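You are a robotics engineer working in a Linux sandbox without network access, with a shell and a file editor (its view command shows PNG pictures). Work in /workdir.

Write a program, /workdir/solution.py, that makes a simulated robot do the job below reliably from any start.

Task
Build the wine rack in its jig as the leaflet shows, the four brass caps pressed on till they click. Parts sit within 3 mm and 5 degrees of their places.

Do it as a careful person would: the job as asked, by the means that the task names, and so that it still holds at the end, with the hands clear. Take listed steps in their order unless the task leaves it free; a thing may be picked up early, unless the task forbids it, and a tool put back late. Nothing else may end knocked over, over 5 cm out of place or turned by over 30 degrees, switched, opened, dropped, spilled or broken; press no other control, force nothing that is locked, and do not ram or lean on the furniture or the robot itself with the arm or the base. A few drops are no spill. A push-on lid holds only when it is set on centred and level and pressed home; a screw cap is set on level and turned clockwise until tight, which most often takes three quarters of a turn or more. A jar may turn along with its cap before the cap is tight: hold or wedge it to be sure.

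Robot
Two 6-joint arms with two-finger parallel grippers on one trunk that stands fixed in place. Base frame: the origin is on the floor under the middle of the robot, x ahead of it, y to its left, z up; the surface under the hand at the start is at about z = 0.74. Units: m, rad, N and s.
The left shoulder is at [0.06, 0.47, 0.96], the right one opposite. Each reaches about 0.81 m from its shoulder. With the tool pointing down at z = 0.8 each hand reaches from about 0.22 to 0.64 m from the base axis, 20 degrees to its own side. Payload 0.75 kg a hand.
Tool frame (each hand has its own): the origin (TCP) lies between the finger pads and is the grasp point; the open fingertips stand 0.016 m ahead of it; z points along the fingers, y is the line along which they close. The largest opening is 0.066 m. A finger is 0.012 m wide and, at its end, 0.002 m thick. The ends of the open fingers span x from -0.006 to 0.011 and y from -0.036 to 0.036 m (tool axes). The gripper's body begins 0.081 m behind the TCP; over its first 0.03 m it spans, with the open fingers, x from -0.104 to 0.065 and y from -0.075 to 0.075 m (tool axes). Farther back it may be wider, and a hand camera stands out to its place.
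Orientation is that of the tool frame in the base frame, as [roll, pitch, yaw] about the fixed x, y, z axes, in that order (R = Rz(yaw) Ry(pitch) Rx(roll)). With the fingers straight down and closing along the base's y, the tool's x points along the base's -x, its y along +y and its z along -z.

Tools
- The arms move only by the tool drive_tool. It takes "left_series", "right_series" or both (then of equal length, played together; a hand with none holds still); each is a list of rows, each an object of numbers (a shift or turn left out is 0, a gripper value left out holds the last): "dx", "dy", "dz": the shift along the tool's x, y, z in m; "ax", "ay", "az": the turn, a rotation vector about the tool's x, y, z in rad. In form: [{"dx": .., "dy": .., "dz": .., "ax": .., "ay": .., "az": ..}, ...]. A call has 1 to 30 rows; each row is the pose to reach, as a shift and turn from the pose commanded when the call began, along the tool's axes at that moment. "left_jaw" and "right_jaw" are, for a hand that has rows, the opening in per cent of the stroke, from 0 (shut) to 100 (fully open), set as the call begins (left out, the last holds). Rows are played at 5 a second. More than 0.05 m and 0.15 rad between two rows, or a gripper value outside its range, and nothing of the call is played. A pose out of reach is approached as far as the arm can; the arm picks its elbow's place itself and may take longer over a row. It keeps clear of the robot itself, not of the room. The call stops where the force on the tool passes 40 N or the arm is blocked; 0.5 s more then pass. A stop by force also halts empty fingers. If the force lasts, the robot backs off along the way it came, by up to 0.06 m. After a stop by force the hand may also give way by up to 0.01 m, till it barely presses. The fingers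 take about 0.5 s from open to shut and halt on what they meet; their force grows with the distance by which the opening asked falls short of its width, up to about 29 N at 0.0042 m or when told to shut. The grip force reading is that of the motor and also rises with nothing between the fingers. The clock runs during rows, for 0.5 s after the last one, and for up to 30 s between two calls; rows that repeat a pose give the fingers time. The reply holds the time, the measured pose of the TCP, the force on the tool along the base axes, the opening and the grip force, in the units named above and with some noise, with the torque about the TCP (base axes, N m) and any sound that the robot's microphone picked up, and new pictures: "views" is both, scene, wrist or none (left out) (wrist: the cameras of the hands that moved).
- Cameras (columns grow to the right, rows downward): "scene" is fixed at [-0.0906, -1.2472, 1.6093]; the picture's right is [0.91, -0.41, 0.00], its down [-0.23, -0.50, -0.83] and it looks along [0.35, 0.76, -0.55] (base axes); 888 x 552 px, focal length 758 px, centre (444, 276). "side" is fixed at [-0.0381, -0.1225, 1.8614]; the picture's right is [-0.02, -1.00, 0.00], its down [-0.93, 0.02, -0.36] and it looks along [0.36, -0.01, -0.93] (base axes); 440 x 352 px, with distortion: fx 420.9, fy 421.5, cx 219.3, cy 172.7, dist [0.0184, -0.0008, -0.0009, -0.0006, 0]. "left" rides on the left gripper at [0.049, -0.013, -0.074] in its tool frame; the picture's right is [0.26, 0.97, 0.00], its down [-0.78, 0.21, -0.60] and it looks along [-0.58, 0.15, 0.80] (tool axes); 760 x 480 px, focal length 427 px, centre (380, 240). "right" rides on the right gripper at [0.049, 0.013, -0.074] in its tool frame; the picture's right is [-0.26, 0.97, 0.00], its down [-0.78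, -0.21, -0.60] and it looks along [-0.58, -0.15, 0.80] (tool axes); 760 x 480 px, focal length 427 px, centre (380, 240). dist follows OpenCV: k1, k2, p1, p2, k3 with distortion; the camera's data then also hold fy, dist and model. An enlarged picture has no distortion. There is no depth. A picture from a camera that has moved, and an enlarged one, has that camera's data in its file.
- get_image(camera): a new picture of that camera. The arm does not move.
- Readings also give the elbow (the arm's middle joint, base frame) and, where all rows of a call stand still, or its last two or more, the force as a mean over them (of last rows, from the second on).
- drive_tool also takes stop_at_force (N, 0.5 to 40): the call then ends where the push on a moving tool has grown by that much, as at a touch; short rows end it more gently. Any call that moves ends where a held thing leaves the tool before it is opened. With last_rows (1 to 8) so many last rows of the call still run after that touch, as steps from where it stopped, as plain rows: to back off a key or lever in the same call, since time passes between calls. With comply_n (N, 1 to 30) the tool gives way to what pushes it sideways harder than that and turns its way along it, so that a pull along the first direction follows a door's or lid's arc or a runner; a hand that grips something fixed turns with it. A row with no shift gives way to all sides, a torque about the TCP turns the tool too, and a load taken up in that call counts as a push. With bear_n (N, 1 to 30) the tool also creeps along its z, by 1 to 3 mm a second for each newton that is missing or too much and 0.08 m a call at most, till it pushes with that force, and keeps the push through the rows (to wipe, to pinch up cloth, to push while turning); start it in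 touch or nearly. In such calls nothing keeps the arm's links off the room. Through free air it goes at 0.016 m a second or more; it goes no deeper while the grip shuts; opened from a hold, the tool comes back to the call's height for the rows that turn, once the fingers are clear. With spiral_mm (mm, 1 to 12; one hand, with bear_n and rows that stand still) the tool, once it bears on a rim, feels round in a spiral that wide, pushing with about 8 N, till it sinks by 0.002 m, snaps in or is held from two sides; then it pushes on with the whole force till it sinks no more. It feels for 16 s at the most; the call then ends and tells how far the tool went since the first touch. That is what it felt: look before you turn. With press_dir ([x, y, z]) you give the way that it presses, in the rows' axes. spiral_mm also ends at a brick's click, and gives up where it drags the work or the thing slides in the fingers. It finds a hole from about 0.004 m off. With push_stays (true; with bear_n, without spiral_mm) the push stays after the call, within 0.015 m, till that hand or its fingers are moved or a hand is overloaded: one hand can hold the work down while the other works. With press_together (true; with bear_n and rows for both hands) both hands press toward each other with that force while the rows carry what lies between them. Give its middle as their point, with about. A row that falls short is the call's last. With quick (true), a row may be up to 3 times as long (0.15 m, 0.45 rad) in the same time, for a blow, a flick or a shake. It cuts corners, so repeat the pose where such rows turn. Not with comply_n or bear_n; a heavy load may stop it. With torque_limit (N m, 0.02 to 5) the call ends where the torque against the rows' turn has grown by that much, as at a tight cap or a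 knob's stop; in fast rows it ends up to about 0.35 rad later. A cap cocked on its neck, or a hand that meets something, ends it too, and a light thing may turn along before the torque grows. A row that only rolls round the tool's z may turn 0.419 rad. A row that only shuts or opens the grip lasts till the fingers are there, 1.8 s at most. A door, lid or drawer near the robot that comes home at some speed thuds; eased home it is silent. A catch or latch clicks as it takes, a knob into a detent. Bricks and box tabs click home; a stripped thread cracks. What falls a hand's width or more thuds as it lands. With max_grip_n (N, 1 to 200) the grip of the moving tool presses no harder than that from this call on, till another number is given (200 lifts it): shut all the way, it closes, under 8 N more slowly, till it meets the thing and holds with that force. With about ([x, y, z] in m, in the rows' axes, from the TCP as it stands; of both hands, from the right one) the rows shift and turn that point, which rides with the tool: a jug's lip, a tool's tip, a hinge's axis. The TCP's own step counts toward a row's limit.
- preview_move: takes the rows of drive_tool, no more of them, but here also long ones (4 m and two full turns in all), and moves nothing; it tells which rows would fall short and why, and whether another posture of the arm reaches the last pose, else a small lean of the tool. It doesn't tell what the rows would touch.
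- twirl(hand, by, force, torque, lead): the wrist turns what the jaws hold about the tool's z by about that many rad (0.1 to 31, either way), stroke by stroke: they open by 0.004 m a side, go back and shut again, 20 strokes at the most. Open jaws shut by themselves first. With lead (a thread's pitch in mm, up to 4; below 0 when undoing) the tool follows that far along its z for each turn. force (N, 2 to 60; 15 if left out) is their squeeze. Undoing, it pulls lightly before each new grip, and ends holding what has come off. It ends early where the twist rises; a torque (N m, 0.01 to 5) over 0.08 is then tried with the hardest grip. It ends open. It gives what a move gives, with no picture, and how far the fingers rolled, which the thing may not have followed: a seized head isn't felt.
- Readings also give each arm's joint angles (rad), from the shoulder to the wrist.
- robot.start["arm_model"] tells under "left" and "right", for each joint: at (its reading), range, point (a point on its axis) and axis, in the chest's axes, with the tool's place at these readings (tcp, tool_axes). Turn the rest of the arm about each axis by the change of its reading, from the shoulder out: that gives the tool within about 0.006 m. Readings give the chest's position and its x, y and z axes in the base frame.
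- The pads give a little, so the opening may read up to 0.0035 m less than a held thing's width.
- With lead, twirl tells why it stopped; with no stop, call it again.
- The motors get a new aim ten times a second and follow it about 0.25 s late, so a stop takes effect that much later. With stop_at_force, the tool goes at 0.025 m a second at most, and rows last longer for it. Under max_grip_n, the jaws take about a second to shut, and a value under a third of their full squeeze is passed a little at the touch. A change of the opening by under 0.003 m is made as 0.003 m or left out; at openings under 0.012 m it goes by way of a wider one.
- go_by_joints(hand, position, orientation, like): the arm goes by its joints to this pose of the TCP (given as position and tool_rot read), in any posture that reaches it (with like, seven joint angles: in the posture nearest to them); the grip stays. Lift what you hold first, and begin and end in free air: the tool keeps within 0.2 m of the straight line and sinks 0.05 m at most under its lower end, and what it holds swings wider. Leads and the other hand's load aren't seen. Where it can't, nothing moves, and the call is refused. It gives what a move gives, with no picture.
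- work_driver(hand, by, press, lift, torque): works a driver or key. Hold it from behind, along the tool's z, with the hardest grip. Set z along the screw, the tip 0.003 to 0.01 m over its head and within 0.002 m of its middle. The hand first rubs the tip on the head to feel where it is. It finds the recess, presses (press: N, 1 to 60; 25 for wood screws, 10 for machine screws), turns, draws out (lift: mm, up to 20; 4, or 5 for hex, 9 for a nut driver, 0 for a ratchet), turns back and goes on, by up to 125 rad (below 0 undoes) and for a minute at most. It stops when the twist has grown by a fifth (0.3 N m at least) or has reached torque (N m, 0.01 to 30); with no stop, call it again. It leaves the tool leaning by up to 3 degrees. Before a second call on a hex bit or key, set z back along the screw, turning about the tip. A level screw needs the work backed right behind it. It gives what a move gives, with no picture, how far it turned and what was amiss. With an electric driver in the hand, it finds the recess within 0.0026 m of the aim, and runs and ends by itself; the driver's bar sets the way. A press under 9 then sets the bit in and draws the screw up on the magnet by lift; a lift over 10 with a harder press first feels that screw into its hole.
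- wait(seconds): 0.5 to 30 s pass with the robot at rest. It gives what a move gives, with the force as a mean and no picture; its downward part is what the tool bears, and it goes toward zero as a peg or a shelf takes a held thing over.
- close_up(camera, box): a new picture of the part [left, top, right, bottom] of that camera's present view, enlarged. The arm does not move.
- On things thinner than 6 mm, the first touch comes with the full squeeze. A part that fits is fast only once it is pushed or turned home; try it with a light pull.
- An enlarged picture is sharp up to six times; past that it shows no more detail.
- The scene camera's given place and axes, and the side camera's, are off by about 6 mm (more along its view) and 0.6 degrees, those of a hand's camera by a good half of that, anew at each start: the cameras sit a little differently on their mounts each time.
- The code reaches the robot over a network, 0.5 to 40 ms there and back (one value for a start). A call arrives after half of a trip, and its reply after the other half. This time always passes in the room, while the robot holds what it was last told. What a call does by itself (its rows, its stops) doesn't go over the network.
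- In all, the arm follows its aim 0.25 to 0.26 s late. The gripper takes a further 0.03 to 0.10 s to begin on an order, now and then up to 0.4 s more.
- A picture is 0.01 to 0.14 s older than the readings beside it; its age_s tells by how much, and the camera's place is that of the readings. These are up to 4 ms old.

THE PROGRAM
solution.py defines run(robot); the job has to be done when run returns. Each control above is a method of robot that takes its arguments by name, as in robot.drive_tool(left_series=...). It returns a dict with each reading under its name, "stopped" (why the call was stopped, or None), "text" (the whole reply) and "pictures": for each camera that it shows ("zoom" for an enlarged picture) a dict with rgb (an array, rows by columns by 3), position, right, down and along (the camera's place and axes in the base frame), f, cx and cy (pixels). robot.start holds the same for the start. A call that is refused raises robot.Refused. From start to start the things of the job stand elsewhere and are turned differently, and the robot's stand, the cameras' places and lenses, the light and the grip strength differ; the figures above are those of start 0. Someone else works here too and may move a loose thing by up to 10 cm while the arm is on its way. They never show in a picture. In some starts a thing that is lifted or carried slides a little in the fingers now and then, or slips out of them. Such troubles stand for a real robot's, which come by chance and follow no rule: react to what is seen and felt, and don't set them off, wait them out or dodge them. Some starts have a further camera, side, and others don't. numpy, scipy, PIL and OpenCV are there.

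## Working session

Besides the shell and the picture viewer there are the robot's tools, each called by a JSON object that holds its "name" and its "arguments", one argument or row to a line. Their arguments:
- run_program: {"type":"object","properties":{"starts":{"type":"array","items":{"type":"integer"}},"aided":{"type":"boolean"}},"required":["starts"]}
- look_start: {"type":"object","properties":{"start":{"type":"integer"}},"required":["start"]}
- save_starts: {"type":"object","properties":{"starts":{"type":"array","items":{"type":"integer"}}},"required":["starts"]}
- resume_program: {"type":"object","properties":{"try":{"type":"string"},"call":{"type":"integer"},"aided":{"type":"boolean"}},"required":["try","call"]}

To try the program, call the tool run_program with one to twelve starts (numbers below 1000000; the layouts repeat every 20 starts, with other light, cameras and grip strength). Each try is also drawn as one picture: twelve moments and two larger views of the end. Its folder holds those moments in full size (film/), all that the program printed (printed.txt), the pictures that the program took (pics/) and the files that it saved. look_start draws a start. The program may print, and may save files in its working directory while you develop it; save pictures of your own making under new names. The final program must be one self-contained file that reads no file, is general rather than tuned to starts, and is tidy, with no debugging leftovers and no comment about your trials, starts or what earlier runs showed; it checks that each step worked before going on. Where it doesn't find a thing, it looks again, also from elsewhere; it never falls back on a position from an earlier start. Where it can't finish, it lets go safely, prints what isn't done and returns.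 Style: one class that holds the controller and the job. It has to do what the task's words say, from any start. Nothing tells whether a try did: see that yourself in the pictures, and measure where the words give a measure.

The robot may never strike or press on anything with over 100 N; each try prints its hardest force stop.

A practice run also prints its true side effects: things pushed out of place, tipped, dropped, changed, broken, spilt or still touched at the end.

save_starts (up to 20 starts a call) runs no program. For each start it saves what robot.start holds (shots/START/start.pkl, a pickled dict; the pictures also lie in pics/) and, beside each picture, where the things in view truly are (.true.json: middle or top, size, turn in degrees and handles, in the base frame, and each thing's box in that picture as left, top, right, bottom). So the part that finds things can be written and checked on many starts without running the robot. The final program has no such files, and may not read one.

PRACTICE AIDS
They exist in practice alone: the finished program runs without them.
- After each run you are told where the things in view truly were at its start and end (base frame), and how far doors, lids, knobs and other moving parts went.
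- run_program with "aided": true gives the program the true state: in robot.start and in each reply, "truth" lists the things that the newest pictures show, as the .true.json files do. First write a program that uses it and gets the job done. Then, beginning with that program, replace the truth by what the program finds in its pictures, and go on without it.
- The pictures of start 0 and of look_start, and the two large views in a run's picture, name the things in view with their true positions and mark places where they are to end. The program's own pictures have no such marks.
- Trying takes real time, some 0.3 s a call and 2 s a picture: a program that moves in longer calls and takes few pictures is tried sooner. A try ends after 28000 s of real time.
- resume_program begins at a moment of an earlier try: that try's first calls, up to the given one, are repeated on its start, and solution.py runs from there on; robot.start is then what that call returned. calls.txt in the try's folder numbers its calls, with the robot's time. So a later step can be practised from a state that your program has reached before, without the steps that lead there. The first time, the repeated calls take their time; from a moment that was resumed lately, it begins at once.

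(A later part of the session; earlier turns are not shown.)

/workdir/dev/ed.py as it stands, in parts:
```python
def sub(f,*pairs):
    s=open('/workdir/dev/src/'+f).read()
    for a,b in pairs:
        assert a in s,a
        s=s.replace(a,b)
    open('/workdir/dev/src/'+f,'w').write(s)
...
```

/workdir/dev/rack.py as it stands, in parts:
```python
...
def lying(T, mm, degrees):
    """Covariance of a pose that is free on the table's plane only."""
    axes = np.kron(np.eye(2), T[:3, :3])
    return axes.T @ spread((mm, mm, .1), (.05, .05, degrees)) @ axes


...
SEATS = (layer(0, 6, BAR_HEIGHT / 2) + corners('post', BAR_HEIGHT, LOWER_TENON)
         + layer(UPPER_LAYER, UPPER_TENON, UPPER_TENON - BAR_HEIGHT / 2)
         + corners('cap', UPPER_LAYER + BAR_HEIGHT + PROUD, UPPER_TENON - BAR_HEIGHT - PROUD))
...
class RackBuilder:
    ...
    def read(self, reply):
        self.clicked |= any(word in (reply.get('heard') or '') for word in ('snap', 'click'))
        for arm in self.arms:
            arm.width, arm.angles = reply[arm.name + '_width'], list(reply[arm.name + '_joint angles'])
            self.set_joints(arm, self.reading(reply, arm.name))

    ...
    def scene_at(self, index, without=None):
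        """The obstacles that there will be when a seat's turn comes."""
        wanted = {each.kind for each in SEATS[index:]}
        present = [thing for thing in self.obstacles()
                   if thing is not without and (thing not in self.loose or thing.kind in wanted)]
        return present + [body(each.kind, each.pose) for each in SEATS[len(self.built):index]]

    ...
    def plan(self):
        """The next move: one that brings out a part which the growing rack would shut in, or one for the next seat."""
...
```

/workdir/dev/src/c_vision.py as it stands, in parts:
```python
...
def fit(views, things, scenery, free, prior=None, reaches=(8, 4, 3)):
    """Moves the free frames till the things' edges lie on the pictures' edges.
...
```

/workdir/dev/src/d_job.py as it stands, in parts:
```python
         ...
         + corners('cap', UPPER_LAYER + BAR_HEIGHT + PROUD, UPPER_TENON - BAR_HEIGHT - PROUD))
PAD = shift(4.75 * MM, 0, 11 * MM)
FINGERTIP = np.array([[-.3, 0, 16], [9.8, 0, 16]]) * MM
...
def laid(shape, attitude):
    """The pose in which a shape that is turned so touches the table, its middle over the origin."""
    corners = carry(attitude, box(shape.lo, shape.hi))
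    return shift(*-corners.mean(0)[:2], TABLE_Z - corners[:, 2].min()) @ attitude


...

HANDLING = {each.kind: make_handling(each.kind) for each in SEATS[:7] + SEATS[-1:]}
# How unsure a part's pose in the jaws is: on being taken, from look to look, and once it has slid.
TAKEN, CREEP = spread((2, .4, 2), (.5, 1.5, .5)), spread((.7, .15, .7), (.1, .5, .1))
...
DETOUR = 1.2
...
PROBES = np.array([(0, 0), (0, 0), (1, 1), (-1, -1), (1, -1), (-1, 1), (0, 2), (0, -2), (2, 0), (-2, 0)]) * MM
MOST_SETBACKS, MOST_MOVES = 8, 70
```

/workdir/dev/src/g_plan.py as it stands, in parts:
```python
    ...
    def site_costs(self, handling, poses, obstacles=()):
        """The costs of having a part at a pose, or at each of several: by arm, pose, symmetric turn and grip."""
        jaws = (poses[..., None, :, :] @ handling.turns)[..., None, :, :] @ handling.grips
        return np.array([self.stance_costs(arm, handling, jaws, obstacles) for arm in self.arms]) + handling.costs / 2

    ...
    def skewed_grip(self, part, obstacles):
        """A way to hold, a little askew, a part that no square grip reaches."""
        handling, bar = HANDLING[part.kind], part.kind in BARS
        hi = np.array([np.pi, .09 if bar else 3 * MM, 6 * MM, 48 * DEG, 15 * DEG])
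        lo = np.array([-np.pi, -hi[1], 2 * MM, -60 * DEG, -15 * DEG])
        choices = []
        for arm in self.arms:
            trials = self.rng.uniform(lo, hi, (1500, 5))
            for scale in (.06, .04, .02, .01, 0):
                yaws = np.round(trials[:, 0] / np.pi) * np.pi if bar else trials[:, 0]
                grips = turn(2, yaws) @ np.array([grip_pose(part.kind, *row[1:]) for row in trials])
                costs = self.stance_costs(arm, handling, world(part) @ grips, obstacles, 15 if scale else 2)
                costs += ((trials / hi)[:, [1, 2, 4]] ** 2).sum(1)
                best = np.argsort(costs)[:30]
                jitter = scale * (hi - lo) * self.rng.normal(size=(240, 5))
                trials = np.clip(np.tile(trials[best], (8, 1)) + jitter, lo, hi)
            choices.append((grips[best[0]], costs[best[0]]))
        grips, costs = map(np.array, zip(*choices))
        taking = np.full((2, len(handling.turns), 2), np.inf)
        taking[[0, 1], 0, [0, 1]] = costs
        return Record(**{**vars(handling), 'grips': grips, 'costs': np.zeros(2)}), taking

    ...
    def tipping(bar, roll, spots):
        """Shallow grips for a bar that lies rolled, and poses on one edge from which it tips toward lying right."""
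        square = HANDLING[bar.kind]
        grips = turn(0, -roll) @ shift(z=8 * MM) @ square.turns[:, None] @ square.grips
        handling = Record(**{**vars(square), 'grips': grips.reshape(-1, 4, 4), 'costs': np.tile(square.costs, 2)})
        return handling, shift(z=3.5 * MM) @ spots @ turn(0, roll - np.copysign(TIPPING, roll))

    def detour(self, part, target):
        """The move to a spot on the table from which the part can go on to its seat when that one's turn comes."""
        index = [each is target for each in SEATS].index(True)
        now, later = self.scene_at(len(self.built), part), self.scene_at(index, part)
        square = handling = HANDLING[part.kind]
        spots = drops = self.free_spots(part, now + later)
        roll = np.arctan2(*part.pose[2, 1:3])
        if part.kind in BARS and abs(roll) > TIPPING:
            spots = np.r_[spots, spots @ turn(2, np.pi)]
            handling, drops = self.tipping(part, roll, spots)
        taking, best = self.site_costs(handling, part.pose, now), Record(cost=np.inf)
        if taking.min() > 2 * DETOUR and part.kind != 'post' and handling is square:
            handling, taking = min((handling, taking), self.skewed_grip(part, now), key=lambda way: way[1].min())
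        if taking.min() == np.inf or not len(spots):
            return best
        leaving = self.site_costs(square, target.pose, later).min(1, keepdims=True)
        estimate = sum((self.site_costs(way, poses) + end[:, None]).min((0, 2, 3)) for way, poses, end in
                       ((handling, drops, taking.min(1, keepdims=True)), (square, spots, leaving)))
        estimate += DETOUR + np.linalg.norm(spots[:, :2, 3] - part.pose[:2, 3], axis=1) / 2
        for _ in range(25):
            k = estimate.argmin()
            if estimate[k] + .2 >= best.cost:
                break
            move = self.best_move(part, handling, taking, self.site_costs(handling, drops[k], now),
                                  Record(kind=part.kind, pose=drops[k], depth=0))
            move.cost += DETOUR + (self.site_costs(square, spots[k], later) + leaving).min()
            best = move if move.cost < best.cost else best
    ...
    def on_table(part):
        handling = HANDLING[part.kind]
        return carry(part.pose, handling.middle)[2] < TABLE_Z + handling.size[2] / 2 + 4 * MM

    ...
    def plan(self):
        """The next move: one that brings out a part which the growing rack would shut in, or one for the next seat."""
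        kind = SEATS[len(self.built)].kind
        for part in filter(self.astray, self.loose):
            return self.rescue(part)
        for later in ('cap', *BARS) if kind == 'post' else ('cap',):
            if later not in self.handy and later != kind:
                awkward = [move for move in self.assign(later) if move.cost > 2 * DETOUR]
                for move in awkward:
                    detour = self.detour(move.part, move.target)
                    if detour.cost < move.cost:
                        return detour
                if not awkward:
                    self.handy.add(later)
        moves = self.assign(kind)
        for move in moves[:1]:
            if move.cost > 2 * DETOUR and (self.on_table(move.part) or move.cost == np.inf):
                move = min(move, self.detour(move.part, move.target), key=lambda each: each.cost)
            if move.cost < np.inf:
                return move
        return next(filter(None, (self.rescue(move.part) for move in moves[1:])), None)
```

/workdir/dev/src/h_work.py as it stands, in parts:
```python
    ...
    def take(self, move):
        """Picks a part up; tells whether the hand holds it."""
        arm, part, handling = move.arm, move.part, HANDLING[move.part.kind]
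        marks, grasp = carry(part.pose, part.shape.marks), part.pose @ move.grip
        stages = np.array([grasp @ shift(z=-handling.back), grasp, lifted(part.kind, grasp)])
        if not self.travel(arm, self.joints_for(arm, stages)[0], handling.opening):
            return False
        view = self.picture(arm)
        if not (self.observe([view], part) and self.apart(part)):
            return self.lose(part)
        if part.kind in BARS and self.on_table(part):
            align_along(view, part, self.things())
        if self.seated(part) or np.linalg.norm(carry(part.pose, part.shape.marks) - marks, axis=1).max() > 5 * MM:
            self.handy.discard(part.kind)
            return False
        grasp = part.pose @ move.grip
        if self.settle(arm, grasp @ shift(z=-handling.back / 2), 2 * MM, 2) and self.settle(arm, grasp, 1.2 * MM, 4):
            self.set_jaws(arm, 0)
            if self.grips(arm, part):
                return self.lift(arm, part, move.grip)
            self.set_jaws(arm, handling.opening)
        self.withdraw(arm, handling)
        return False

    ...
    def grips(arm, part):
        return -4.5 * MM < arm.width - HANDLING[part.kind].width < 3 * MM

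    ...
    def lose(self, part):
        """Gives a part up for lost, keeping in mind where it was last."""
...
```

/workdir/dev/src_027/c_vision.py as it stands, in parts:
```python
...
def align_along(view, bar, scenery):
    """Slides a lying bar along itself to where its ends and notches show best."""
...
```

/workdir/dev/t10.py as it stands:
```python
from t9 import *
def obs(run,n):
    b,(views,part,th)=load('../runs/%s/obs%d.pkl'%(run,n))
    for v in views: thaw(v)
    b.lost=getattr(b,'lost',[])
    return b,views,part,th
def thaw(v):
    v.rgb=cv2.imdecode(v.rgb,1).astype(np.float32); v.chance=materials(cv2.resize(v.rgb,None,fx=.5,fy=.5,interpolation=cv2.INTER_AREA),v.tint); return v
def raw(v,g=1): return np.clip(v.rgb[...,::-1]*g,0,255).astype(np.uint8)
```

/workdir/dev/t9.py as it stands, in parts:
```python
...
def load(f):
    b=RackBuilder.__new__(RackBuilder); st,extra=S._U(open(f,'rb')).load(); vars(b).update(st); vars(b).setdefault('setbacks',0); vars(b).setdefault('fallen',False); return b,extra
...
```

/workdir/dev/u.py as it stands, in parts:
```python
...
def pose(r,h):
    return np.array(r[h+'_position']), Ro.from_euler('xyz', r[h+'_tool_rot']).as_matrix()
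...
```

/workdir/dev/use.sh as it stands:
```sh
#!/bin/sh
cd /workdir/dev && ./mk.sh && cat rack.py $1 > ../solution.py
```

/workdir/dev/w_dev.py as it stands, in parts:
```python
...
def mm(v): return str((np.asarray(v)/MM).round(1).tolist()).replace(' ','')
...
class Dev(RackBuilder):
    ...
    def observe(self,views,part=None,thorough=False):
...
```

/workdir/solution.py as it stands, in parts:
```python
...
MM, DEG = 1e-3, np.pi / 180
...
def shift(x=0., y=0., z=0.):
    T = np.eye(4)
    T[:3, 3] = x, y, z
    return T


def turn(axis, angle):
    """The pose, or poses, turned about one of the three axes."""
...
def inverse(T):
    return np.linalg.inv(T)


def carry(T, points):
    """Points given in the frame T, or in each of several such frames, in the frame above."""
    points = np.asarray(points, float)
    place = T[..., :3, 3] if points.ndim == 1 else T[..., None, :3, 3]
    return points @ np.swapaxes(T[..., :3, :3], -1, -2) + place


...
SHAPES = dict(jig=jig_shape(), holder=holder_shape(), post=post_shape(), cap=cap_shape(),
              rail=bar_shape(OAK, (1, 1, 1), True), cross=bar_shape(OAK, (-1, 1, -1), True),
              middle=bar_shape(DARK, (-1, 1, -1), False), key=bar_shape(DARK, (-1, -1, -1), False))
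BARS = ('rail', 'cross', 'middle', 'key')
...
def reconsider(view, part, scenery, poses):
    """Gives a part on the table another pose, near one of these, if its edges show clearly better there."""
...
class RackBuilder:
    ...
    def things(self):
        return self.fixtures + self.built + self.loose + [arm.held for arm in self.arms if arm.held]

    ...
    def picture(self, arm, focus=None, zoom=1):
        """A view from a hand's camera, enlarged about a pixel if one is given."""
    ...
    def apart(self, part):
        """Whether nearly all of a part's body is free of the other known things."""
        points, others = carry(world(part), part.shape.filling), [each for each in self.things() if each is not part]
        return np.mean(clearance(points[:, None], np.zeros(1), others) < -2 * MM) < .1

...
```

```bash
cd /workdir/dev; cat > e100.py <<'EOF'
from ed import *
sub('d_job.py',
("""# How unsure a part's pose in the jaws is""",
"""# A cap that fell may stand right, upside down or on its side; it is turned over with grips from all round.
CAP_RESTS = np.array([laid(SHAPES['cap'], turn(2, yaw * DEG) @ turn(1, pitch * DEG))
                      for pitch, yaw in [(0, 0), (180, 0)] + [(90, yaw) for yaw in range(0, 360, 30)]])
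TUMBLING = regripped(HANDLING['cap'], shift(z=5 * MM) @ turn(1, np.arange(0, 360, 12) * DEG) @ inverse(PAD))
# How unsure a part's pose in the jaws is"""),
("""HANDLING = {each.kind""", """def regripped(handling, grips, costs=0):
    return Record(**{**vars(handling), 'grips': grips, 'costs': np.zeros(len(grips)) + costs})


HANDLING = {each.kind"""),
("MOST_SETBACKS, MOST_MOVES = 8, 70","MOST_SETBACKS, MOST_MOVES = 12, 80"))
sub('g_plan.py',
("""        return Record(**{**vars(handling), 'grips': grips, 'costs': np.zeros(2)}), taking""",
"""        return regripped(handling, grips), taking"""),
("""        handling = Record(**{**vars(square), 'grips': grips.reshape(-1, 4, 4), 'costs': np.tile(square.costs, 2)})
""","""        handling = regripped(square, grips.reshape(-1, 4, 4), np.tile(square.costs, 2))
"""),
("""        taking, best = self.site_costs(handling, part.pose, now), Record(cost=np.inf)
        if taking.min() > 2 * DETOUR and part.kind != 'post' and handling is square:
            handling, taking = min((handling, taking), self.skewed_grip(part, now), key=lambda way: way[1].min())
""","""        taking, best = self.site_costs(handling, part.pose, now), Record(cost=np.inf)
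        if taking.min() > 2 * DETOUR and part.kind == 'cap' and part.pose[2, 2] < .9:
            sideways = np.array([turn(2, yaw * DEG) @ CAP_RESTS[2] for yaw in (-45, 0, 45)])
            spots = drops = (np.array([shift(*spot[:2, 3]) for spot in spots]).reshape(-1, 1, 4, 4) @ sideways)
            spots = drops = spots.reshape(-1, 4, 4)
            handling, taking = TUMBLING, self.site_costs(TUMBLING, part.pose, now)
        elif taking.min() > 2 * DETOUR and part.kind != 'post' and handling is square:
            handling, taking = min((handling, taking), self.skewed_grip(part, now), key=lambda way: way[1].min())
"""),
("TABLE_Z + handling.size[2] / 2 + 4 * MM","TABLE_Z + handling.width / 2 + 3 * MM"))
sub('h_work.py',
("""        view = self.picture(arm)
        if not (self.observe([view], part) and self.apart(part)):
            return self.lose(part)
        if part.kind in BARS and self.on_table(part):
            align_along(view, part, self.things())
""","""        view = self.picture(arm)
        if part.kind == 'cap' and self.fallen and self.on_table(part):
            self.observe([view])
            reconsider(view, part, self.things(), shift(*carry(part.pose, handling.middle)[:2]) @ CAP_RESTS)
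        if not (self.observe([view], part) and self.apart(part)):
            return self.lose(part)
        if part.kind in BARS and self.on_table(part):
            reconsider(view, part, self.things(), [part.pose @ shift(k * 6 * MM) for k in range(-17, 18)])
"""))
EOF
python3 e100.py; ./use.sh w_dev.py; cat t9.py; sed -n 30,120p w_dev.py; python3 -c "
import sys; sys.path.insert(0,'..')
import solution as S
for k,h in S.HANDLING.items(): print(k,h.size,h.width,h.middle)
"
```

```text
import sys,pickle,time,os
sys.path.insert(0,'..')
from solution import *
import solution as S
np.set_printoptions(suppress=True,linewidth=200)
def load(f):
    b=RackBuilder.__new__(RackBuilder); st,extra=S._U(open(f,'rb')).load(); vars(b).update(st); vars(b).setdefault('setbacks',0); vars(b).setdefault('fallen',False); return b,extra
def held_case(f):
    b,_=load(f); b.lost=[]; m=b.plan(); arm,part=m.arm,m.part
    arm.q=b.joints_for(arm,lifted(part.kind,part.pose@m.grip))[0]; arm.width=HANDLING[part.kind].width; b.pose_arm(arm)
    b.loose.remove(part); part.pose=inverse(m.grip); part.parent=arm.grip; arm.grip.pose=shift(); arm.held=part
    h=HANDLING[part.kind]; t=m.target
    st=t.pose@h.turns@m.grip; turned=h.turns[b.stance_costs(arm,h,st,b.obstacles(),8).argmin()]
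    goal=b.joints_for(arm,shift(z=t.depth+.025)@t.pose@turned@m.grip)[0]
    return b,arm,goal
CASES=[('15',541),('15',593),('15',687),('5',637),('16',844),('17',549)]
if __name__=='__main__':
  for s,n in CASES:
    b,arm,goal=held_case('../runs/019_start%s/state%d.pkl'%(s,n))
    T=world(arm.jaws); print(s,n,arm.name,mm(T[:3,3]),'z',T[:3,2].round(2),'x',T[:3,0].round(2))
    for name,d in(('up',lambda k:shift(z=k)@T),('back',lambda k:T@shift(z=-k))):
        q=b.joints_for(arm,np.array([d(k) for k in np.arange(0,.2,.025)]))[0]
        print('  ',name,mm(b.room(arm,q,arm.width,b.obstacles(),arm.held)))
    t=time.process_time(); p=b.route(arm,goal,arm.width); print('  route',None if p is None else len(p),round(time.process_time()-t,2))
class Dev(RackBuilder):
    def log(self,*a): print('%d %.0f'%(self.robot.n,self.robot.t),*a,file=self.f,flush=True)
    def state(self): return {k:v for k,v in vars(self).items() if k not in('robot','f','dip','pushing')}|dict(calls=self.robot.n)
    def save(self,name,extra=None):
        with open(name,'wb') as f: _P(f).dump((self.state(),extra))
    def shows(self,views,part,result):
        k=self.things().index(part); self.note+=' [sup %.2f part %d,%d/%d fill %.2f]'%(result.support,result.found[:,k].sum(),result.crisp[:,k].sum(),result.due[:,k].sum(),filled(views,part,self.things()))
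        return super().shows(views,part,result)
    def observe(self,views,part=None,thorough=False):
        e=[v.arm.hand.pose for v in views]; t=time.process_time(); self.note=''
        if KEEP and part: self.save('obs%d.pkl'%self.robot.n,([Record(**{**vars(v),'chance':None,'rgb':cv2.imencode('.jpg',v.rgb.astype(np.uint8),[1,97])[1]}) for v in views],part,thorough))
        if part: mover=part.parent or part; p=mover.pose
        ok=super().observe(views,part,thorough)
        out=[]
        for v,x in zip(views,e):
            d=pose_step(inverse(x)@v.arm.hand.pose); out.append('%s %.1fmm %.2fd'%(v.arm.name[0],np.linalg.norm(d[:3])/MM,np.linalg.norm(d[3:])/DEG))
        if part: d=pose_step(inverse(p)@mover.pose); out.append('part %s %s'%(mm(d[:3]),(d[3:]/DEG).round(1).tolist()))
        self.log('  obs',ok,*out,self.note,'%.1fs'%(time.process_time()-t))
        ims=[cv2.resize(overlay(v,self.things()),(760,480)) for v in views]
        cv2.imwrite('o%04d.jpg'%self.robot.n,np.hstack(ims),[1,85])
        return ok
    def settle(self,arm,goal,*a):
        n=self.robot.n; ok=super().settle(arm,goal,*a); m=self.miss(arm,goal); self.log('  settle',ok,self.robot.n-n,mm(m[[0,-1]])); return ok
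    def enter(self,arm,goal,target,watcher):
        self.dip=lambda:self.log('  dip',mm(self.miss(arm,goal(target.depth))[[0,-1]]))
        self.dip()
        ok=super().enter(arm,goal,target,watcher); del self.dip; self.log(' enter',ok,mm(self.miss(arm,goal(target.depth))[[0,-1]])); return ok
    def drive(self,arm,path,learning=False,**k):
        q0,f0=arm.q.copy(),arm.leads.copy()
        r=super().drive(arm,path,learning,**k)
        self.robot.drives.append((self.robot.n,arm.name,q0,np.array(path),f0,arm.q.copy(),learning,bool(arm.held),None if arm.aim is None else arm.aim.copy()))
        if hasattr(self,'dip'): self.dip()
        return r
    def lower(self,arm,goal,watcher):
        ok=super().lower(arm,goal,watcher); self.log(' lower',ok,mm(self.miss(arm,goal(0))[[0,-1]])); return ok
    def release(self,arm,target,watcher):
        p=arm.held; ok=super().release(arm,target,watcher); self.log(' release',ok,mm(p.pose[:3,3]-target.pose[:3,3])); return ok
    def post_watcher(self,arm,marks,postures):
        t=time.process_time(); ok=super().post_watcher(arm,marks,postures); self.log(' watcher',ok,mm(world(arm.camera)[:3,3]-marks.mean(0)),'%.1fs'%(time.process_time()-t)); return ok
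    def travel(self,arm,postures,width=None):
        ok=super().travel(arm,postures,width)
        if not ok: self.log('  travel failed',arm.name,(arm.q-postures[0]).round(2)); self.save('route%d.pkl'%self.robot.n,(arm,postures,width))
        return ok
    def plan(self):
        self.save('state%d.pkl'%self.robot.n); pickle.dump(self.robot.all,open('all.pkl','wb')); pickle.dump(self.robot.drives,open('drives.pkl','wb'))
        if len(self.built)>=UNTIL: raise SystemError('until')
        t=time.process_time(); m=super().plan()
        if m is None: self.log('PLAN none'); return m
        g=m.grip@PAD
        self.log('PLAN',len(self.built),m.part.kind,m.arm.name,'cost %.1f tilt %.0f roll %.0f'%(m.cost,np.degrees(np.arctan2(g[2,0],-g[2,2])),np.degrees(g[2,1])),'at',mm(g[:3,3]),'from',mm(m.part.pose[:3,3]),'to',mm(m.target.pose[:3,3]),'%.1fs'%(time.process_time()-t)); return m
    def take(self,move):
        ok=super().take(move); self.log(' take',ok,'width',mm(move.arm.width)); return ok
    def push(self,arm,goal,tip):
        self.pushing=lambda r:self.log('  push',mm(carry(goal,tip)-carry(world(arm.jaws),tip)),(pose_step(inverse(goal)@world(arm.jaws))[3:]/DEG).round(1).tolist(),r[arm.name+'_contact_force'],((arm.aim-arm.q-(leads(arm.q)+arm.leads).mean(0))*1e3).round().astype(int).tolist() if arm.aim is not None else '')
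        f=links(arm.q); self.log('  levers',rises(f,carry(f[6],tip)).round(2).tolist())
        super().push(arm,goal,tip); del self.pushing
    def play(self,*a,**k):
        r=super().play(*a,**k)
        if hasattr(self,'pushing'): self.pushing(r)
        return r
    def press(self,arm,cap):
        ok=super().press(arm,cap); self.log(' press',ok); return ok
    def lose(self,part):
        self.log(' LOSE',part.kind,mm(world(part)[:3,3])); return super().lose(part)
    def survey(self,views,guesses=()):
        if self.built or self.loose: self.save('views%d.pkl'%self.robot.n,[Record(**{**vars(v),'chance':None,'rgb':cv2.imencode('.jpg',v.rgb.astype(np.uint8),[1,97])[1]}) for v in views])
        super().survey(views,guesses); self.log('survey',[k for k in HANDLING if self.lacking(k)],[(g.kind,mm(g.pose[:3,3])) for g in self.lost])
    def let_go(self,arm): self.log(' LETGO'); super().let_go(arm)
    def set_aside(self,arm): self.log(' ASIDE'); super().set_aside(arm)
    def build(self):
        try: super().build()
        except Exception: self.log('EXC',traceback.format_exc()[-1200:]); raise
    def __init__(self,robot):
        self.f=open('dbg.txt','w'); r=Counter(robot,self.log)
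        if RESUME:
            vars(self).update(_U(open(RESUME,'rb')).load()[0]); self.robot=r; r.n=self.calls; vars(self).setdefault('fallen',True)
        else:
            self.robot=r; super().__init__(r)
    def go(self):
        try: self.build() if RESUME else self.run()
        except Exception: self.log(traceback.format_exc()[-1200:])
        pickle.dump(self.robot.all,open('all.pkl','wb')); pickle.dump(self.robot.drives,open('drives.pkl','wb')); self.log('END built',len(self.built),'cpu %.0f'%time.process_time()); print('built',len(self.built))
RESUME=None
KEEP=True
UNTIL=99
def run(robot): Dev(robot).go()
rail [0.252  0.0198 0.018 ] 0.0198 [0. 0. 0.]
cross [0.252  0.0198 0.018 ] 0.0198 [0. 0. 0.]
middle [0.252  0.0198 0.018 ] 0.0198 [0. 0. 0.]
key [0.252  0.0198 0.018 ] 0.0198 [0. 0. 0.]
post [0.148  0.0199 0.0199] 0.019899999999999998 [0.    0.    0.057]
cap [0.022 0.022 0.013] 0.022 [0.     0.     0.0065]
```

```bash
cd /workdir/dev; cat > e101.py <<'EOF'
from ed import *
sub('g_plan.py',
("""            sideways = np.array([turn(2, yaw * DEG) @ CAP_RESTS[2] for yaw in (-45, 0, 45)])
            spots = drops = (np.array([shift(*spot[:2, 3]) for spot in spots]).reshape(-1, 1, 4, 4) @ sideways)
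            spots = drops = spots.reshape(-1, 4, 4)
""","""            spots = drops = spots @ inverse(CAP_RESTS[0]) @ CAP_RESTS[2]
"""))
EOF
python3 e101.py; ./use.sh w_dev.py; grep -n 'TABLE_Z *=\|TABLE_Z,' src/b_shapes.py; grep -nE 'PLAN|False|LOSE|survey|STOP|HEARD|failed|ASIDE|LETGO|EXC|END' ../runs/028_start60/dbg.txt | sed -n 20,75p | cut -c1-190; ls ../runs/028_start60/state*
```

```text
8:TABLE_Z = -BOARD[2] * MM
154:270 442 PLAN 5 key right cost -0.4 tilt 6 roll 0 at [74.0,0.0,4.5] from [187.3,-353.5,0.2] to [0.0,0.0,9.0] 7.2s
172:300 494 PLAN 6 middle left cost 1.8 tilt 6 roll 0 at [-20.0,0.0,-0.5] from [71.9,271.5,0.6] to [-88.0,284.0,1.0] 14.1s
184:320 542 PLAN 6 post right cost 0.1 tilt 36 roll 0 at [0.0,0.0,50.0] from [182.4,24.1,13.8] to [-104.0,-104.0,18.0] 13.6s
202:352 614 PLAN 7 cap right cost 4.9 tilt -43 roll 14 at [-0.5,-0.5,12.9] from [221.2,56.6,-8.0] to [128.0,-172.0,-8.0] 7.3s
206:364 641  take False width 32.0
207:364 641 PLAN 7 cap right cost 4.7 tilt -48 roll 13 at [-0.6,-0.6,15.7] from [221.7,57.0,-8.0] to [128.0,-172.0,-8.0] 8.2s
208:367 652   obs False r 0.0mm 0.00d part [0.0,0.0,0.0] [0.0, -0.0, 0.0]  [sup 0.59 part 3,7/12 fill 0.53] [sup 0.60 part 3,4/8 fill 0.51] [sup 0.61 part 3,3/7 fill 0.54] [sup 0.59 part 3,4
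209:367 652  LOSE cap [221.7,57.0,-8.0]
210:367 652  take False width 32.0
228:427 749 survey [] []
229:427 749 PLAN 7 cap right cost 5.3 tilt -50 roll 13 at [-0.9,-0.9,15.1] from [220.9,61.2,-8.0] to [128.0,-172.0,-8.0] 9.1s
230:432 774   obs False r 0.0mm 0.00d part [-0.0,0.0,0.0] [0.0, 0.0, -0.0]  [sup 0.63 part 6,11/11 fill 0.55] [sup 0.63 part 5,11/11 fill 0.53] [sup 0.65 part 6,11/11 fill 0.53] [sup 0.64 pa
231:432 774  LOSE cap [220.9,61.2,-8.0]
232:432 774  take False width 32.0
236:445 805 survey [] []
237:445 805 PLAN 7 cap right cost 5.1 tilt -48 roll 14 at [-0.3,-0.4,13.4] from [220.7,61.3,-8.0] to [128.0,-172.0,-8.0] 8.1s
240:455 834   settle False 4 [[-2.6,-0.5,-4.2],[-2.6,-0.5,-4.2]]
241:456 836  take False width 32.0
242:456 836 PLAN 7 cap right cost 5.1 tilt -47 roll 15 at [0.0,0.0,13.4] from [221.4,62.0,-8.0] to [128.0,-172.0,-8.0] 8.3s
246:468 860  take False width 32.0
261:519 939 survey [] []
262:519 939 PLAN 7 post left cost 0.3 tilt 42 roll 0 at [0.0,0.0,65.1] from [183.0,175.2,13.4] to [-104.0,104.0,18.0] 13.0s
280:550 1003 PLAN 8 cap right cost 5.6 tilt -50 roll 14 at [0.8,0.9,15.6] from [219.2,59.8,-7.8] to [128.0,-172.0,-8.0] 8.3s
284:562 1032  take False width 32.0
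285:562 1032 PLAN 8 post right cost 0.2 tilt 36 roll 0 at [0.0,0.0,50.0] from [183.0,75.3,13.2] to [104.0,-104.0,18.0] 7.8s
303:596 1088 PLAN 9 cap right cost 4.3 tilt -31 roll 11 at [1.6,0.3,12.8] from [211.9,57.0,-7.8] to [128.0,-172.0,-8.0] 8.0s
307:607 1118    STOP stopped in row 3 (right hand): the force on the tool passed its limit at 40 N (the reading
308:607 1118  take False width 0.0
309:607 1118  LOSE cap [211.7,56.6,3.9]
313:621 1141 survey [] []
314:621 1141 PLAN 9 cap right cost 3.6 tilt -32 roll 12 at [0.1,0.0,14.3] from [216.1,49.5,-8.0] to [128.0,-172.0,-8.0] 7.9s
320:632 1172    STOP stopped in row 6 (right hand): the held thing left the tool; the commanded pose is now the
321:632 1172   travel failed right [-0.   -0.02 -0.01 -0.02  0.03  0.02]
322:632 1172  LOSE cap [129.3,-172.9,29.9]
340:691 1254 survey [] []
341:691 1254 PLAN 9 post right cost 0.7 tilt 54 roll 0 at [0.0,0.0,50.0] from [182.8,125.0,13.7] to [104.0,104.0,18.0] 4.0s
359:724 1311 PLAN 10 rail right cost -0.3 tilt -18 roll 0 at [-74.0,0.0,5.3] from [-145.7,304.4,0.4] to [104.0,0.0,132.0] 1.5s
377:756 1375 PLAN 11 rail right cost 0.2 tilt 18 roll 0 at [20.0,0.0,0.3] from [-77.2,-326.0,0.4] to [-104.0,0.0,132.0] 0.7s
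395:786 1419 PLAN 12 cross left cost 0.2 tilt 24 roll 0 at [20.0,0.0,0.6] from [26.7,299.9,-0.1] to [0.0,104.0,132.0] 1.4s
414:826 1486 PLAN 13 cross right cost 0.1 tilt 12 roll 0 at [20.0,0.0,-0.1] from [-27.4,-294.4,0.2] to [0.0,-104.0,132.0] 0.7s
432:857 1528 PLAN 14 middle right cost 0.7 tilt -30 roll 0 at [20.0,-0.0,0.8] from [-89.1,287.2,-0.9] to [0.0,0.0,132.0] 0.7s
448:885 1578  enter False [[0.3,0.1,-6.8],[0.3,0.7,-2.8]]
453:891 1581  enter False [[-0.2,-0.7,7.9],[-0.4,-1.4,0.3]]
459:898 1588  enter False [[0.7,0.3,-0.3],[0.6,1.0,6.2]]
470:912 1603 PLAN 15 key left cost 0.5 tilt 36 roll 0 at [34.0,0.0,1.0] from [121.1,271.7,-0.5] to [0.0,0.0,132.0] 0.6s
472:916 1615  take False width 29.9
473:916 1615 PLAN 15 key left cost 0.4 tilt 36 roll 0 at [34.0,0.0,1.0] from [122.3,313.7,-0.4] to [0.0,0.0,132.0] 0.7s
475:919 1619  take False width 29.9
485:956 1675   obs False r 0.0mm 0.00d  0.6s
487:962 1683   obs False r 0.0mm 0.00d  0.5s
488:965 1687   obs False r 0.0mm 0.00d  0.6s
490:968 1691 survey [] []
491:968 1691 PLAN 15 key left cost 0.7 tilt -36 roll 0 at [60.0,-0.0,1.0] from [120.8,271.0,-0.0] to [0.0,0.0,132.0] 0.6s
510:999 1736 PLAN 16 cap right cost 0.0 tilt 6 roll 0 at [-0.0,0.0,7.5] from [176.4,-315.0,-7.9] to [-104.0,-104.0,143.0] 2.7s
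511:1003 1749   obs False r 0.0mm 0.00d part [0.0,-0.0,0.0] [0.0, 0.0, 0.0]  [sup 0.45 part 13,17/58 fill 0.77] [sup 0.46 part 15,19/58 fill 0.73] [sup 0.46 part 15,20/58 fill 0.80] [sup 0.4
512:1003 1749  LOSE cap [176.4,-315.0,-7.9]
../runs/028_start60/state1016.pkl
../runs/028_start60/state1079.pkl
../runs/028_start60/state108.pkl
../runs/028_start60/state1092.pkl
../runs/028_start60/state1101.pkl
../runs/028_start60/state1139.pkl
../runs/028_start60/state1155.pkl
../runs/028_start60/state1217.pkl
../runs/028_start60/state1251.pkl
../runs/028_start60/state1290.pkl
../runs/028_start60/state1306.pkl
../runs/028_start60/state1368.pkl
../runs/028_start60/state1381.pkl
../runs/028_start60/state1391.pkl
../runs/028_start60/state1453.pkl
../runs/028_start60/state1494.pkl
../runs/028_start60/state1508.pkl
../runs/028_start60/state1582.pkl
../runs/028_start60/state165.pkl
../runs/028_start60/state205.pkl
../runs/028_start60/state236.pkl
../runs/028_start60/state270.pkl
../runs/028_start60/state300.pkl
../runs/028_start60/state320.pkl
../runs/028_start60/state352.pkl
../runs/028_start60/state364.pkl
../runs/028_start60/state427.pkl
../runs/028_start60/state445.pkl
../runs/028_start60/state456.pkl
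../runs/028_start60/state519.pkl
../runs/028_start60/state55.pkl
../runs/028_start60/state550.pkl
../runs/028_start60/state562.pkl
../runs/028_start60/state596.pkl
../runs/028_start60/state621.pkl
../runs/028_start60/state691.pkl
../runs/028_start60/state724.pkl
../runs/028_start60/state75.pkl
../runs/028_start60/state756.pkl
../runs/028_start60/state786.pkl
../runs/028_start60/state826.pkl
../runs/028_start60/state857.pkl
../runs/028_start60/state912.pkl
../runs/028_start60/state916.pkl
../runs/028_start60/state968.pkl
../runs/028_start60/state999.pkl
```

```bash
cd /workdir/dev; cat > t31.py <<'EOF'
from t10 import *
def show(m):
    if m is None: return 'none'
    T=m.part.pose@m.grip
    return '%s cost %.1f take z %s to %s axis %s'%(m.arm.name,m.cost,T[:3,2].round(2),mm(m.target.pose[:3,3]),m.target.pose[:3,2].round(1))
for (x,y) in ((176,-315),(-100,250),(0,-200),(-200,0),(150,200)):
  for k in (1,2,5,8,11):
    b,_=load('../runs/028_start60/state999.pkl'); b.lost=[]; b.setbacks=0
    caps=[p for p in b.loose if p.kind=='cap']
    for c in caps[1:]: b.loose.remove(c)
    c=caps[0]; c.shape=SHAPES['cap']; c.pose=shift(x*MM,y*MM)@CAP_RESTS[k]
    t=time.process_time(); m=b.plan(); s=show(m)
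    if m is not None and m.target is not SEATS[16]:
        c.pose=m.target.pose; s+=' | '+show(b.plan())
    print((x,y),k,s,'%.1fs'%(time.process_time()-t),flush=True)
EOF
python3 t31.py
```

```text
(176, -315) 1 right cost 1.7 take z [ 0.29 -0.51 -0.81] to [32.0,-405.5,3.0] axis [ 0. -1.  0.] | right cost 0.2 take z [-0.    0.81 -0.59] to [-104.0,-104.0,143.0] axis [0. 0. 1.] 17.4s
(176, -315) 2 right cost 1.4 take z [ 0.1   0.   -0.99] to [56.0,-285.5,3.0] axis [ 0. -1.  0.] | right cost 0.2 take z [-0.    0.81 -0.59] to [-104.0,-104.0,143.0] axis [0. 0. 1.] 7.4s
(176, -315) 5 right cost 0.6 take z [ 0.   -0.67 -0.74] to [-104.0,-104.0,143.0] axis [0. 0. 1.] 0.8s
(176, -315) 8 right cost 2.1 take z [ 0.67 -0.19 -0.72] to [-104.0,-104.0,143.0] axis [0. 0. 1.] 0.7s
(176, -315) 11 right cost 0.5 take z [ 0.    0.67 -0.74] to [-104.0,-104.0,143.0] axis [0. 0. 1.] 0.8s
(-100, 250) 1 none 21.5s
(-100, 250) 2 left cost 2.7 take z [-0.81 -0.   -0.59] to [-136.0,212.0,-8.0] axis [0. 0. 1.] | right cost 0.1 take z [ 0.05  0.2  -0.98] to [-104.0,-104.0,143.0] axis [0. 0. 1.] 28.1s
(-100, 250) 5 left cost 2.8 take z [ 0.   -0.81 -0.59] to [-136.0,212.0,-8.0] axis [0. 0. 1.] | right cost 0.1 take z [ 0.05  0.2  -0.98] to [-104.0,-104.0,143.0] axis [0. 0. 1.] 23.3s
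(-100, 250) 8 right cost 1.9 take z [ 0.31  0.25 -0.92] to [8.0,-237.5,3.0] axis [ 0. -1.  0.] | right cost 0.2 take z [-0.    0.74 -0.67] to [-104.0,-104.0,143.0] axis [0. 0. 1.] 13.1s
(-100, 250) 11 right cost 1.8 take z [ 0.25  0.31 -0.92] to [8.0,-237.5,3.0] axis [ 0. -1.  0.] | right cost 0.2 take z [-0.    0.74 -0.67] to [-104.0,-104.0,143.0] axis [0. 0. 1.] 12.2s
(0, -200) 1 right cost 1.7 take z [-0.51  0.29 -0.81] to [32.0,-381.5,3.0] axis [ 0. -1.  0.] | right cost 0.2 take z [-0.    0.81 -0.59] to [-104.0,-104.0,143.0] axis [0. 0. 1.] 20.0s
(0, -200) 2 right cost 1.5 take z [-0.1   0.26 -0.96] to [-16.0,-213.5,3.0] axis [ 0. -1.  0.] | right cost 0.2 take z [-0.    0.74 -0.67] to [-104.0,-104.0,143.0] axis [0. 0. 1.] 7.8s
(0, -200) 5 right cost 1.4 take z [ 0.    0.5  -0.87] to [-16.0,-285.5,3.0] axis [ 0. -1.  0.] | right cost 0.2 take z [-0.    0.74 -0.67] to [-104.0,-104.0,143.0] axis [0. 0. 1.] 9.3s
(0, -200) 8 right cost 1.5 take z [-0.1   0.26 -0.96] to [-16.0,-261.5,3.0] axis [ 0. -1.  0.] | right cost 0.2 take z [-0.    0.74 -0.67] to [-104.0,-104.0,143.0] axis [0. 0. 1.] 7.6s
(0, -200) 11 right cost 0.2 take z [ 0.    0.74 -0.67] to [-104.0,-104.0,143.0] axis [0. 0. 1.] 0.7s
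(-200, 0) 1 none 1.1s
(-200, 0) 2 none 1.2s
(-200, 0) 5 none 1.3s
(-200, 0) 8 none 1.6s
(-200, 0) 11 none 1.6s
(150, 200) 1 none 10.2s
(150, 200) 2 none 9.4s
(150, 200) 5 none 1.0s
(150, 200) 8 left cost 1.8 take z [ 0.81 -0.   -0.59] to [-160.0,164.0,-8.0] axis [0. 0. 1.] | right cost 0.1 take z [-0.03 -0.1  -0.99] to [-104.0,-104.0,143.0] axis [0. 0. 1.] 9.9s
(150, 200) 11 none 1.0s
```

```bash
cd /workdir/dev; cat > t32.py <<'EOF'
from t10 import *
for n in (300,352,550,596,621):
    b,_=load('../runs/028_start60/state%d.pkl'%n); b.lost=[]
    c=[p for p in b.loose if p.kind=='cap' and p.pose[0,3]>.2 and abs(p.pose[1,3])<.1][0]
    out=[]
    for idx in (len(b.built),10,12,16):
        sc=b.scene_at(idx,c); h,t=b.skewed_grip(c,sc); a=np.unravel_index(t.argmin(),t.shape); g=h.grips[a[2]]@PAD
        out.append('%d: sq %.1f sk %.1f %s z%s'%(idx,b.site_costs(HANDLING['cap'],c.pose,sc).min(),t.min(),b.arms[a[0]].name[0],(c.pose@g)[:3,2].round(2)))
    print(n,mm(c.pose[:3,3]),' | '.join(out),flush=True)
EOF
python3 t32.py; grep -H 'PLAN.* cap' ../runs/024_start40/dbg.txt | cut -c1-170
```

```text
300 [221.9,56.3,-8.0] 6: sq inf sk inf l z[-0.12 -0.49 -0.86] | 10: sq inf sk 1.8 r z[ 0.5   0.34 -0.8 ] | 12: sq inf sk 8.0 r z[ 0.35  0.43 -0.83] | 16: sq inf sk inf l z[-0.33  0.34 -0.88]
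352 [221.2,56.6,-8.0] 7: sq inf sk 3.7 r z[ 0.36  0.64 -0.68] | 10: sq inf sk 1.8 r z[ 0.49  0.3  -0.82] | 12: sq inf sk inf l z[-0.05 -0.05 -1.  ] | 16: sq inf sk inf l z[-0.16  0.33 -0.93]
550 [219.2,59.8,-7.8] 8: sq inf sk inf l z[-0.23  0.48 -0.85] | 10: sq inf sk 2.5 r z[ 0.51  0.33 -0.8 ] | 12: sq inf sk inf l z[-0.23  0.2  -0.95] | 16: sq inf sk inf l z[ 0.45  0.45 -0.77]
596 [211.9,57.0,-7.8] 9: sq inf sk 3.5 r z[ 0.45  0.33 -0.83] | 10: sq inf sk 3.7 r z[ 0.42  0.3  -0.85] | 12: sq inf sk inf l z[ 0.09  0.33 -0.94] | 16: sq inf sk inf l z[ 0.83 -0.09 -0.55]
621 [216.1,49.5,-8.0] 9: sq inf sk 2.4 r z[ 0.5   0.27 -0.82] | 10: sq inf sk 2.5 r z[ 0.48  0.3  -0.83] | 12: sq inf sk 7.4 r z[ 0.35  0.39 -0.85] | 16: sq inf sk inf l z[-0.24  0.34 -0.91]
../runs/024_start40/dbg.txt:55 75 PLAN 0 cap right cost 1.4 tilt 18 roll 0 at [0.0,0.0,8.3] from [167.7,-34.3,-8.0] to [176.0,-124.0,-8.0] 4.2s
../runs/024_start40/dbg.txt:417 720 PLAN 10 cap right cost 3.3 tilt -35 roll 13 at [0.0,0.0,13.0] from [221.2,56.5,-8.1] to [200.0,-172.0,-8.0] 6.4s
../runs/024_start40/dbg.txt:632 1059 PLAN 16 cap right cost 0.0 tilt 6 roll 0 at [0.0,0.0,7.5] from [130.8,-396.9,-8.0] to [-104.0,-104.0,143.0] 2.2s
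../runs/024_start40/dbg.txt:668 1116 PLAN 17 cap left cost 0.3 tilt 30 roll 0 at [0.0,0.0,8.8] from [197.9,233.1,-8.1] to [-104.0,104.0,143.0] 1.7s
../runs/024_start40/dbg.txt:707 1171 PLAN 18 cap right cost 0.0 tilt 18 roll 0 at [0.0,-0.0,8.3] from [202.6,-168.3,-8.2] to [104.0,-104.0,143.0] 1.1s
../runs/024_start40/dbg.txt:746 1232 PLAN 19 cap right cost 0.2 tilt 30 roll 0 at [0.0,0.0,8.8] from [176.3,-123.9,-8.4] to [104.0,104.0,143.0] 0.5s
```

```bash
cd /workdir/dev; cat > e102.py <<'EOF'
from ed import *
sub('g_plan.py',
("""                    if detour.cost < move.cost:
                        return detour
""","""                    if detour.cost < move.cost and not self.can_wait(detour):
                        return detour
"""),
("""    def plan(self):
""","""    def can_wait(self, move):
        \"\"\"Whether a cap that is hard to take now will be easier to take once the holder is empty.\"\"\"
        if move.part.kind != 'cap' or len(self.built) >= POSTS_IN or move.cost < 3 * DETOUR:
            return False
        return self.skewed_grip(move.part, self.scene_at(POSTS_IN, move.part))[1].min() + DETOUR + .3 < move.cost

    def plan(self):
"""))
sub('d_job.py',
("""PAD = shift(""","""POSTS_IN = 1 + max(index for index, each in enumerate(SEATS) if each.kind == 'post')
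PAD = shift("""))
EOF
python3 e102.py; ./use.sh w_dev.py; cat > t33.py <<'EOF'
from t30 import *
import glob,re
bad=0;n=0;marg=[]
for f in sorted(glob.glob('../runs/02[478]_start*/dbg.txt')):
    run=f.split('/')[2]
    if run=='028_start60': continue
    L=open(f).read().split('\n')
    for i,l in enumerate(L):
        if ' PLAN ' in l and ' cap ' in l:
            m=next((x for x in L[i+1:i+4] if ' obs ' in x),None)
            if not m or 'False' in m: continue
            k=int(m.split()[0])
            if not os.path.exists('../runs/%s/obs%d.pkl'%(run,k)): continue
            try: b,views,part,th=obs(run,k)
            except Exception as e: print(run,k,'load',e); continue
            if part.kind!='cap' or part.parent is not None or not b.on_table(part): continue
            for t in b.things():
                if t.kind=='cap': t.shape=SHAPES['cap']
            v=views[0]; b.observe([v]); p0=part.pose
            s=[]
            for P in (p0,*(shift(*carry(p0,HANDLING['cap'].middle)[:2])@CAP_RESTS)):
                part.pose=P; part.cov=lying(P,4,10)
                r=fit([v],[part],b.things(),[part],reaches=(16,8,4)); s.append(r.crisp.sum()-r.due.sum()/2)
            s=np.array(s); up=max(s[0]+8,s[1]); n+=1; marg.append((up-s[2],up-s[3:].max()))
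            if up<s[2:].max()+4: print(run,k,s.round().astype(int),flush=True)
marg=np.array(marg); print(n,np.percentile(marg,[0,1,5,25,50,75],axis=0).round(1).T)
EOF
time python3 t33.py
```

```text
142 [[ 9.8 13.4 17.  21.2 24.5 27.5]
 [ 8.5  9.  11.  17.2 20.1 23.5]]
real	1m23.557s
user	2m1.237s
sys	0m0.675s
```

```bash
cd /workdir/dev; cat res.sh; ./res.sh 028_start60 999; tail -5 ../solution.py
```

```text
#!/bin/sh
# res.sh folder call [extra python]
cd /workdir/dev && ./use.sh ${W:-w_dev.py} && printf "RESUME='/workdir/runs/$1/state$2.pkl'\n$3\n" >> ../solution.py
KEEP=True
UNTIL=99
def run(robot): Dev(robot).go()
RESUME='/workdir/runs/028_start60/state999.pkl'
```

{"name": "resume_program", "arguments": {
  "try": "028_start60",
  "call": 999
}}

```text
start 60: the program ran to its end; ended at 2123 s after 235 calls; force stops 1, the hardest at 40 N; side effects: none; picture: runs/029_start60/film.png
truly, at the start (base frame, m): oak rail middle [0.27, 0.169, 0.749], turned -92.0 degrees; oak rail middle [0.338, -0.46, 0.749], turned -91.0 degrees; oak cross bar middle [0.435, -0.45, 0.749], turned -92.0 degrees; oak cross bar middle [0.394, 0.183, 0.749], turned -93.0 degrees; dark cross bar middle [0.487, 0.136, 0.749], turned -91.0 degrees; dark key bar middle [0.6, -0.488, 0.749], turned 95.0 degrees; oak rail middle [0.33, 0.168, 0.749], turned -99.0 degrees; oak rail middle [0.273, -0.402, 0.749], turned -86.0 degrees; oak cross bar middle [0.388, -0.428, 0.749], turned -90.0 degrees; oak cross bar middle [0.442, 0.164, 0.749], turned -91.0 degrees; dark cross bar middle [0.494, -0.43, 0.749], turned -84.0 degrees; dark key bar middle [0.536, 0.136, 0.749], turned -92.0 degrees; oak post middle [0.598, 0.04, 0.819], turned 90.0 degrees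; oak post middle [0.598, -0.01, 0.819], turned 90.0 degrees; oak post middle [0.598, -0.06, 0.819], turned 90.0 degrees; oak post middle [0.598, -0.11, 0.819], turned 90.0 degrees
truly, at the end (base frame, m): oak rail middle [0.519, -0.135, 0.881], turned -90.0 degrees; oak rail middle [0.312, -0.135, 0.881], turned 90.0 degrees; oak cross bar middle [0.416, -0.239, 0.758], turned 180.0 degrees; oak cross bar middle [0.415, -0.031, 0.758], turned -180.0 degrees; dark cross bar middle [0.415, -0.135, 0.881], turned 0.0 degrees; dark key bar middle [0.415, -0.135, 0.758], turned -90.0 degrees; oak rail middle [0.311, -0.135, 0.758], turned 90.0 degrees; oak rail middle [0.519, -0.135, 0.758], turned 90.0 degrees; oak cross bar middle [0.416, -0.239, 0.881], turned -180.0 degrees; oak cross bar middle [0.415, -0.031, 0.881], turned 0.0 degrees; dark cross bar middle [0.415, -0.135, 0.758], turned 180.0 degrees; dark key bar middle [0.415, -0.134, 0.881], turned -90.0 degrees; oak post middle [0.311, -0.031, 0.824], turned -30.0 degrees; oak post middle [0.519, -0.03, 0.824], turned 153.0 degrees; oak post middle [0.52, -0.239, 0.824], turned 15.0 degrees; oak post middle [0.312, -0.239, 0.824], turned -59.0 degrees
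built 20
```

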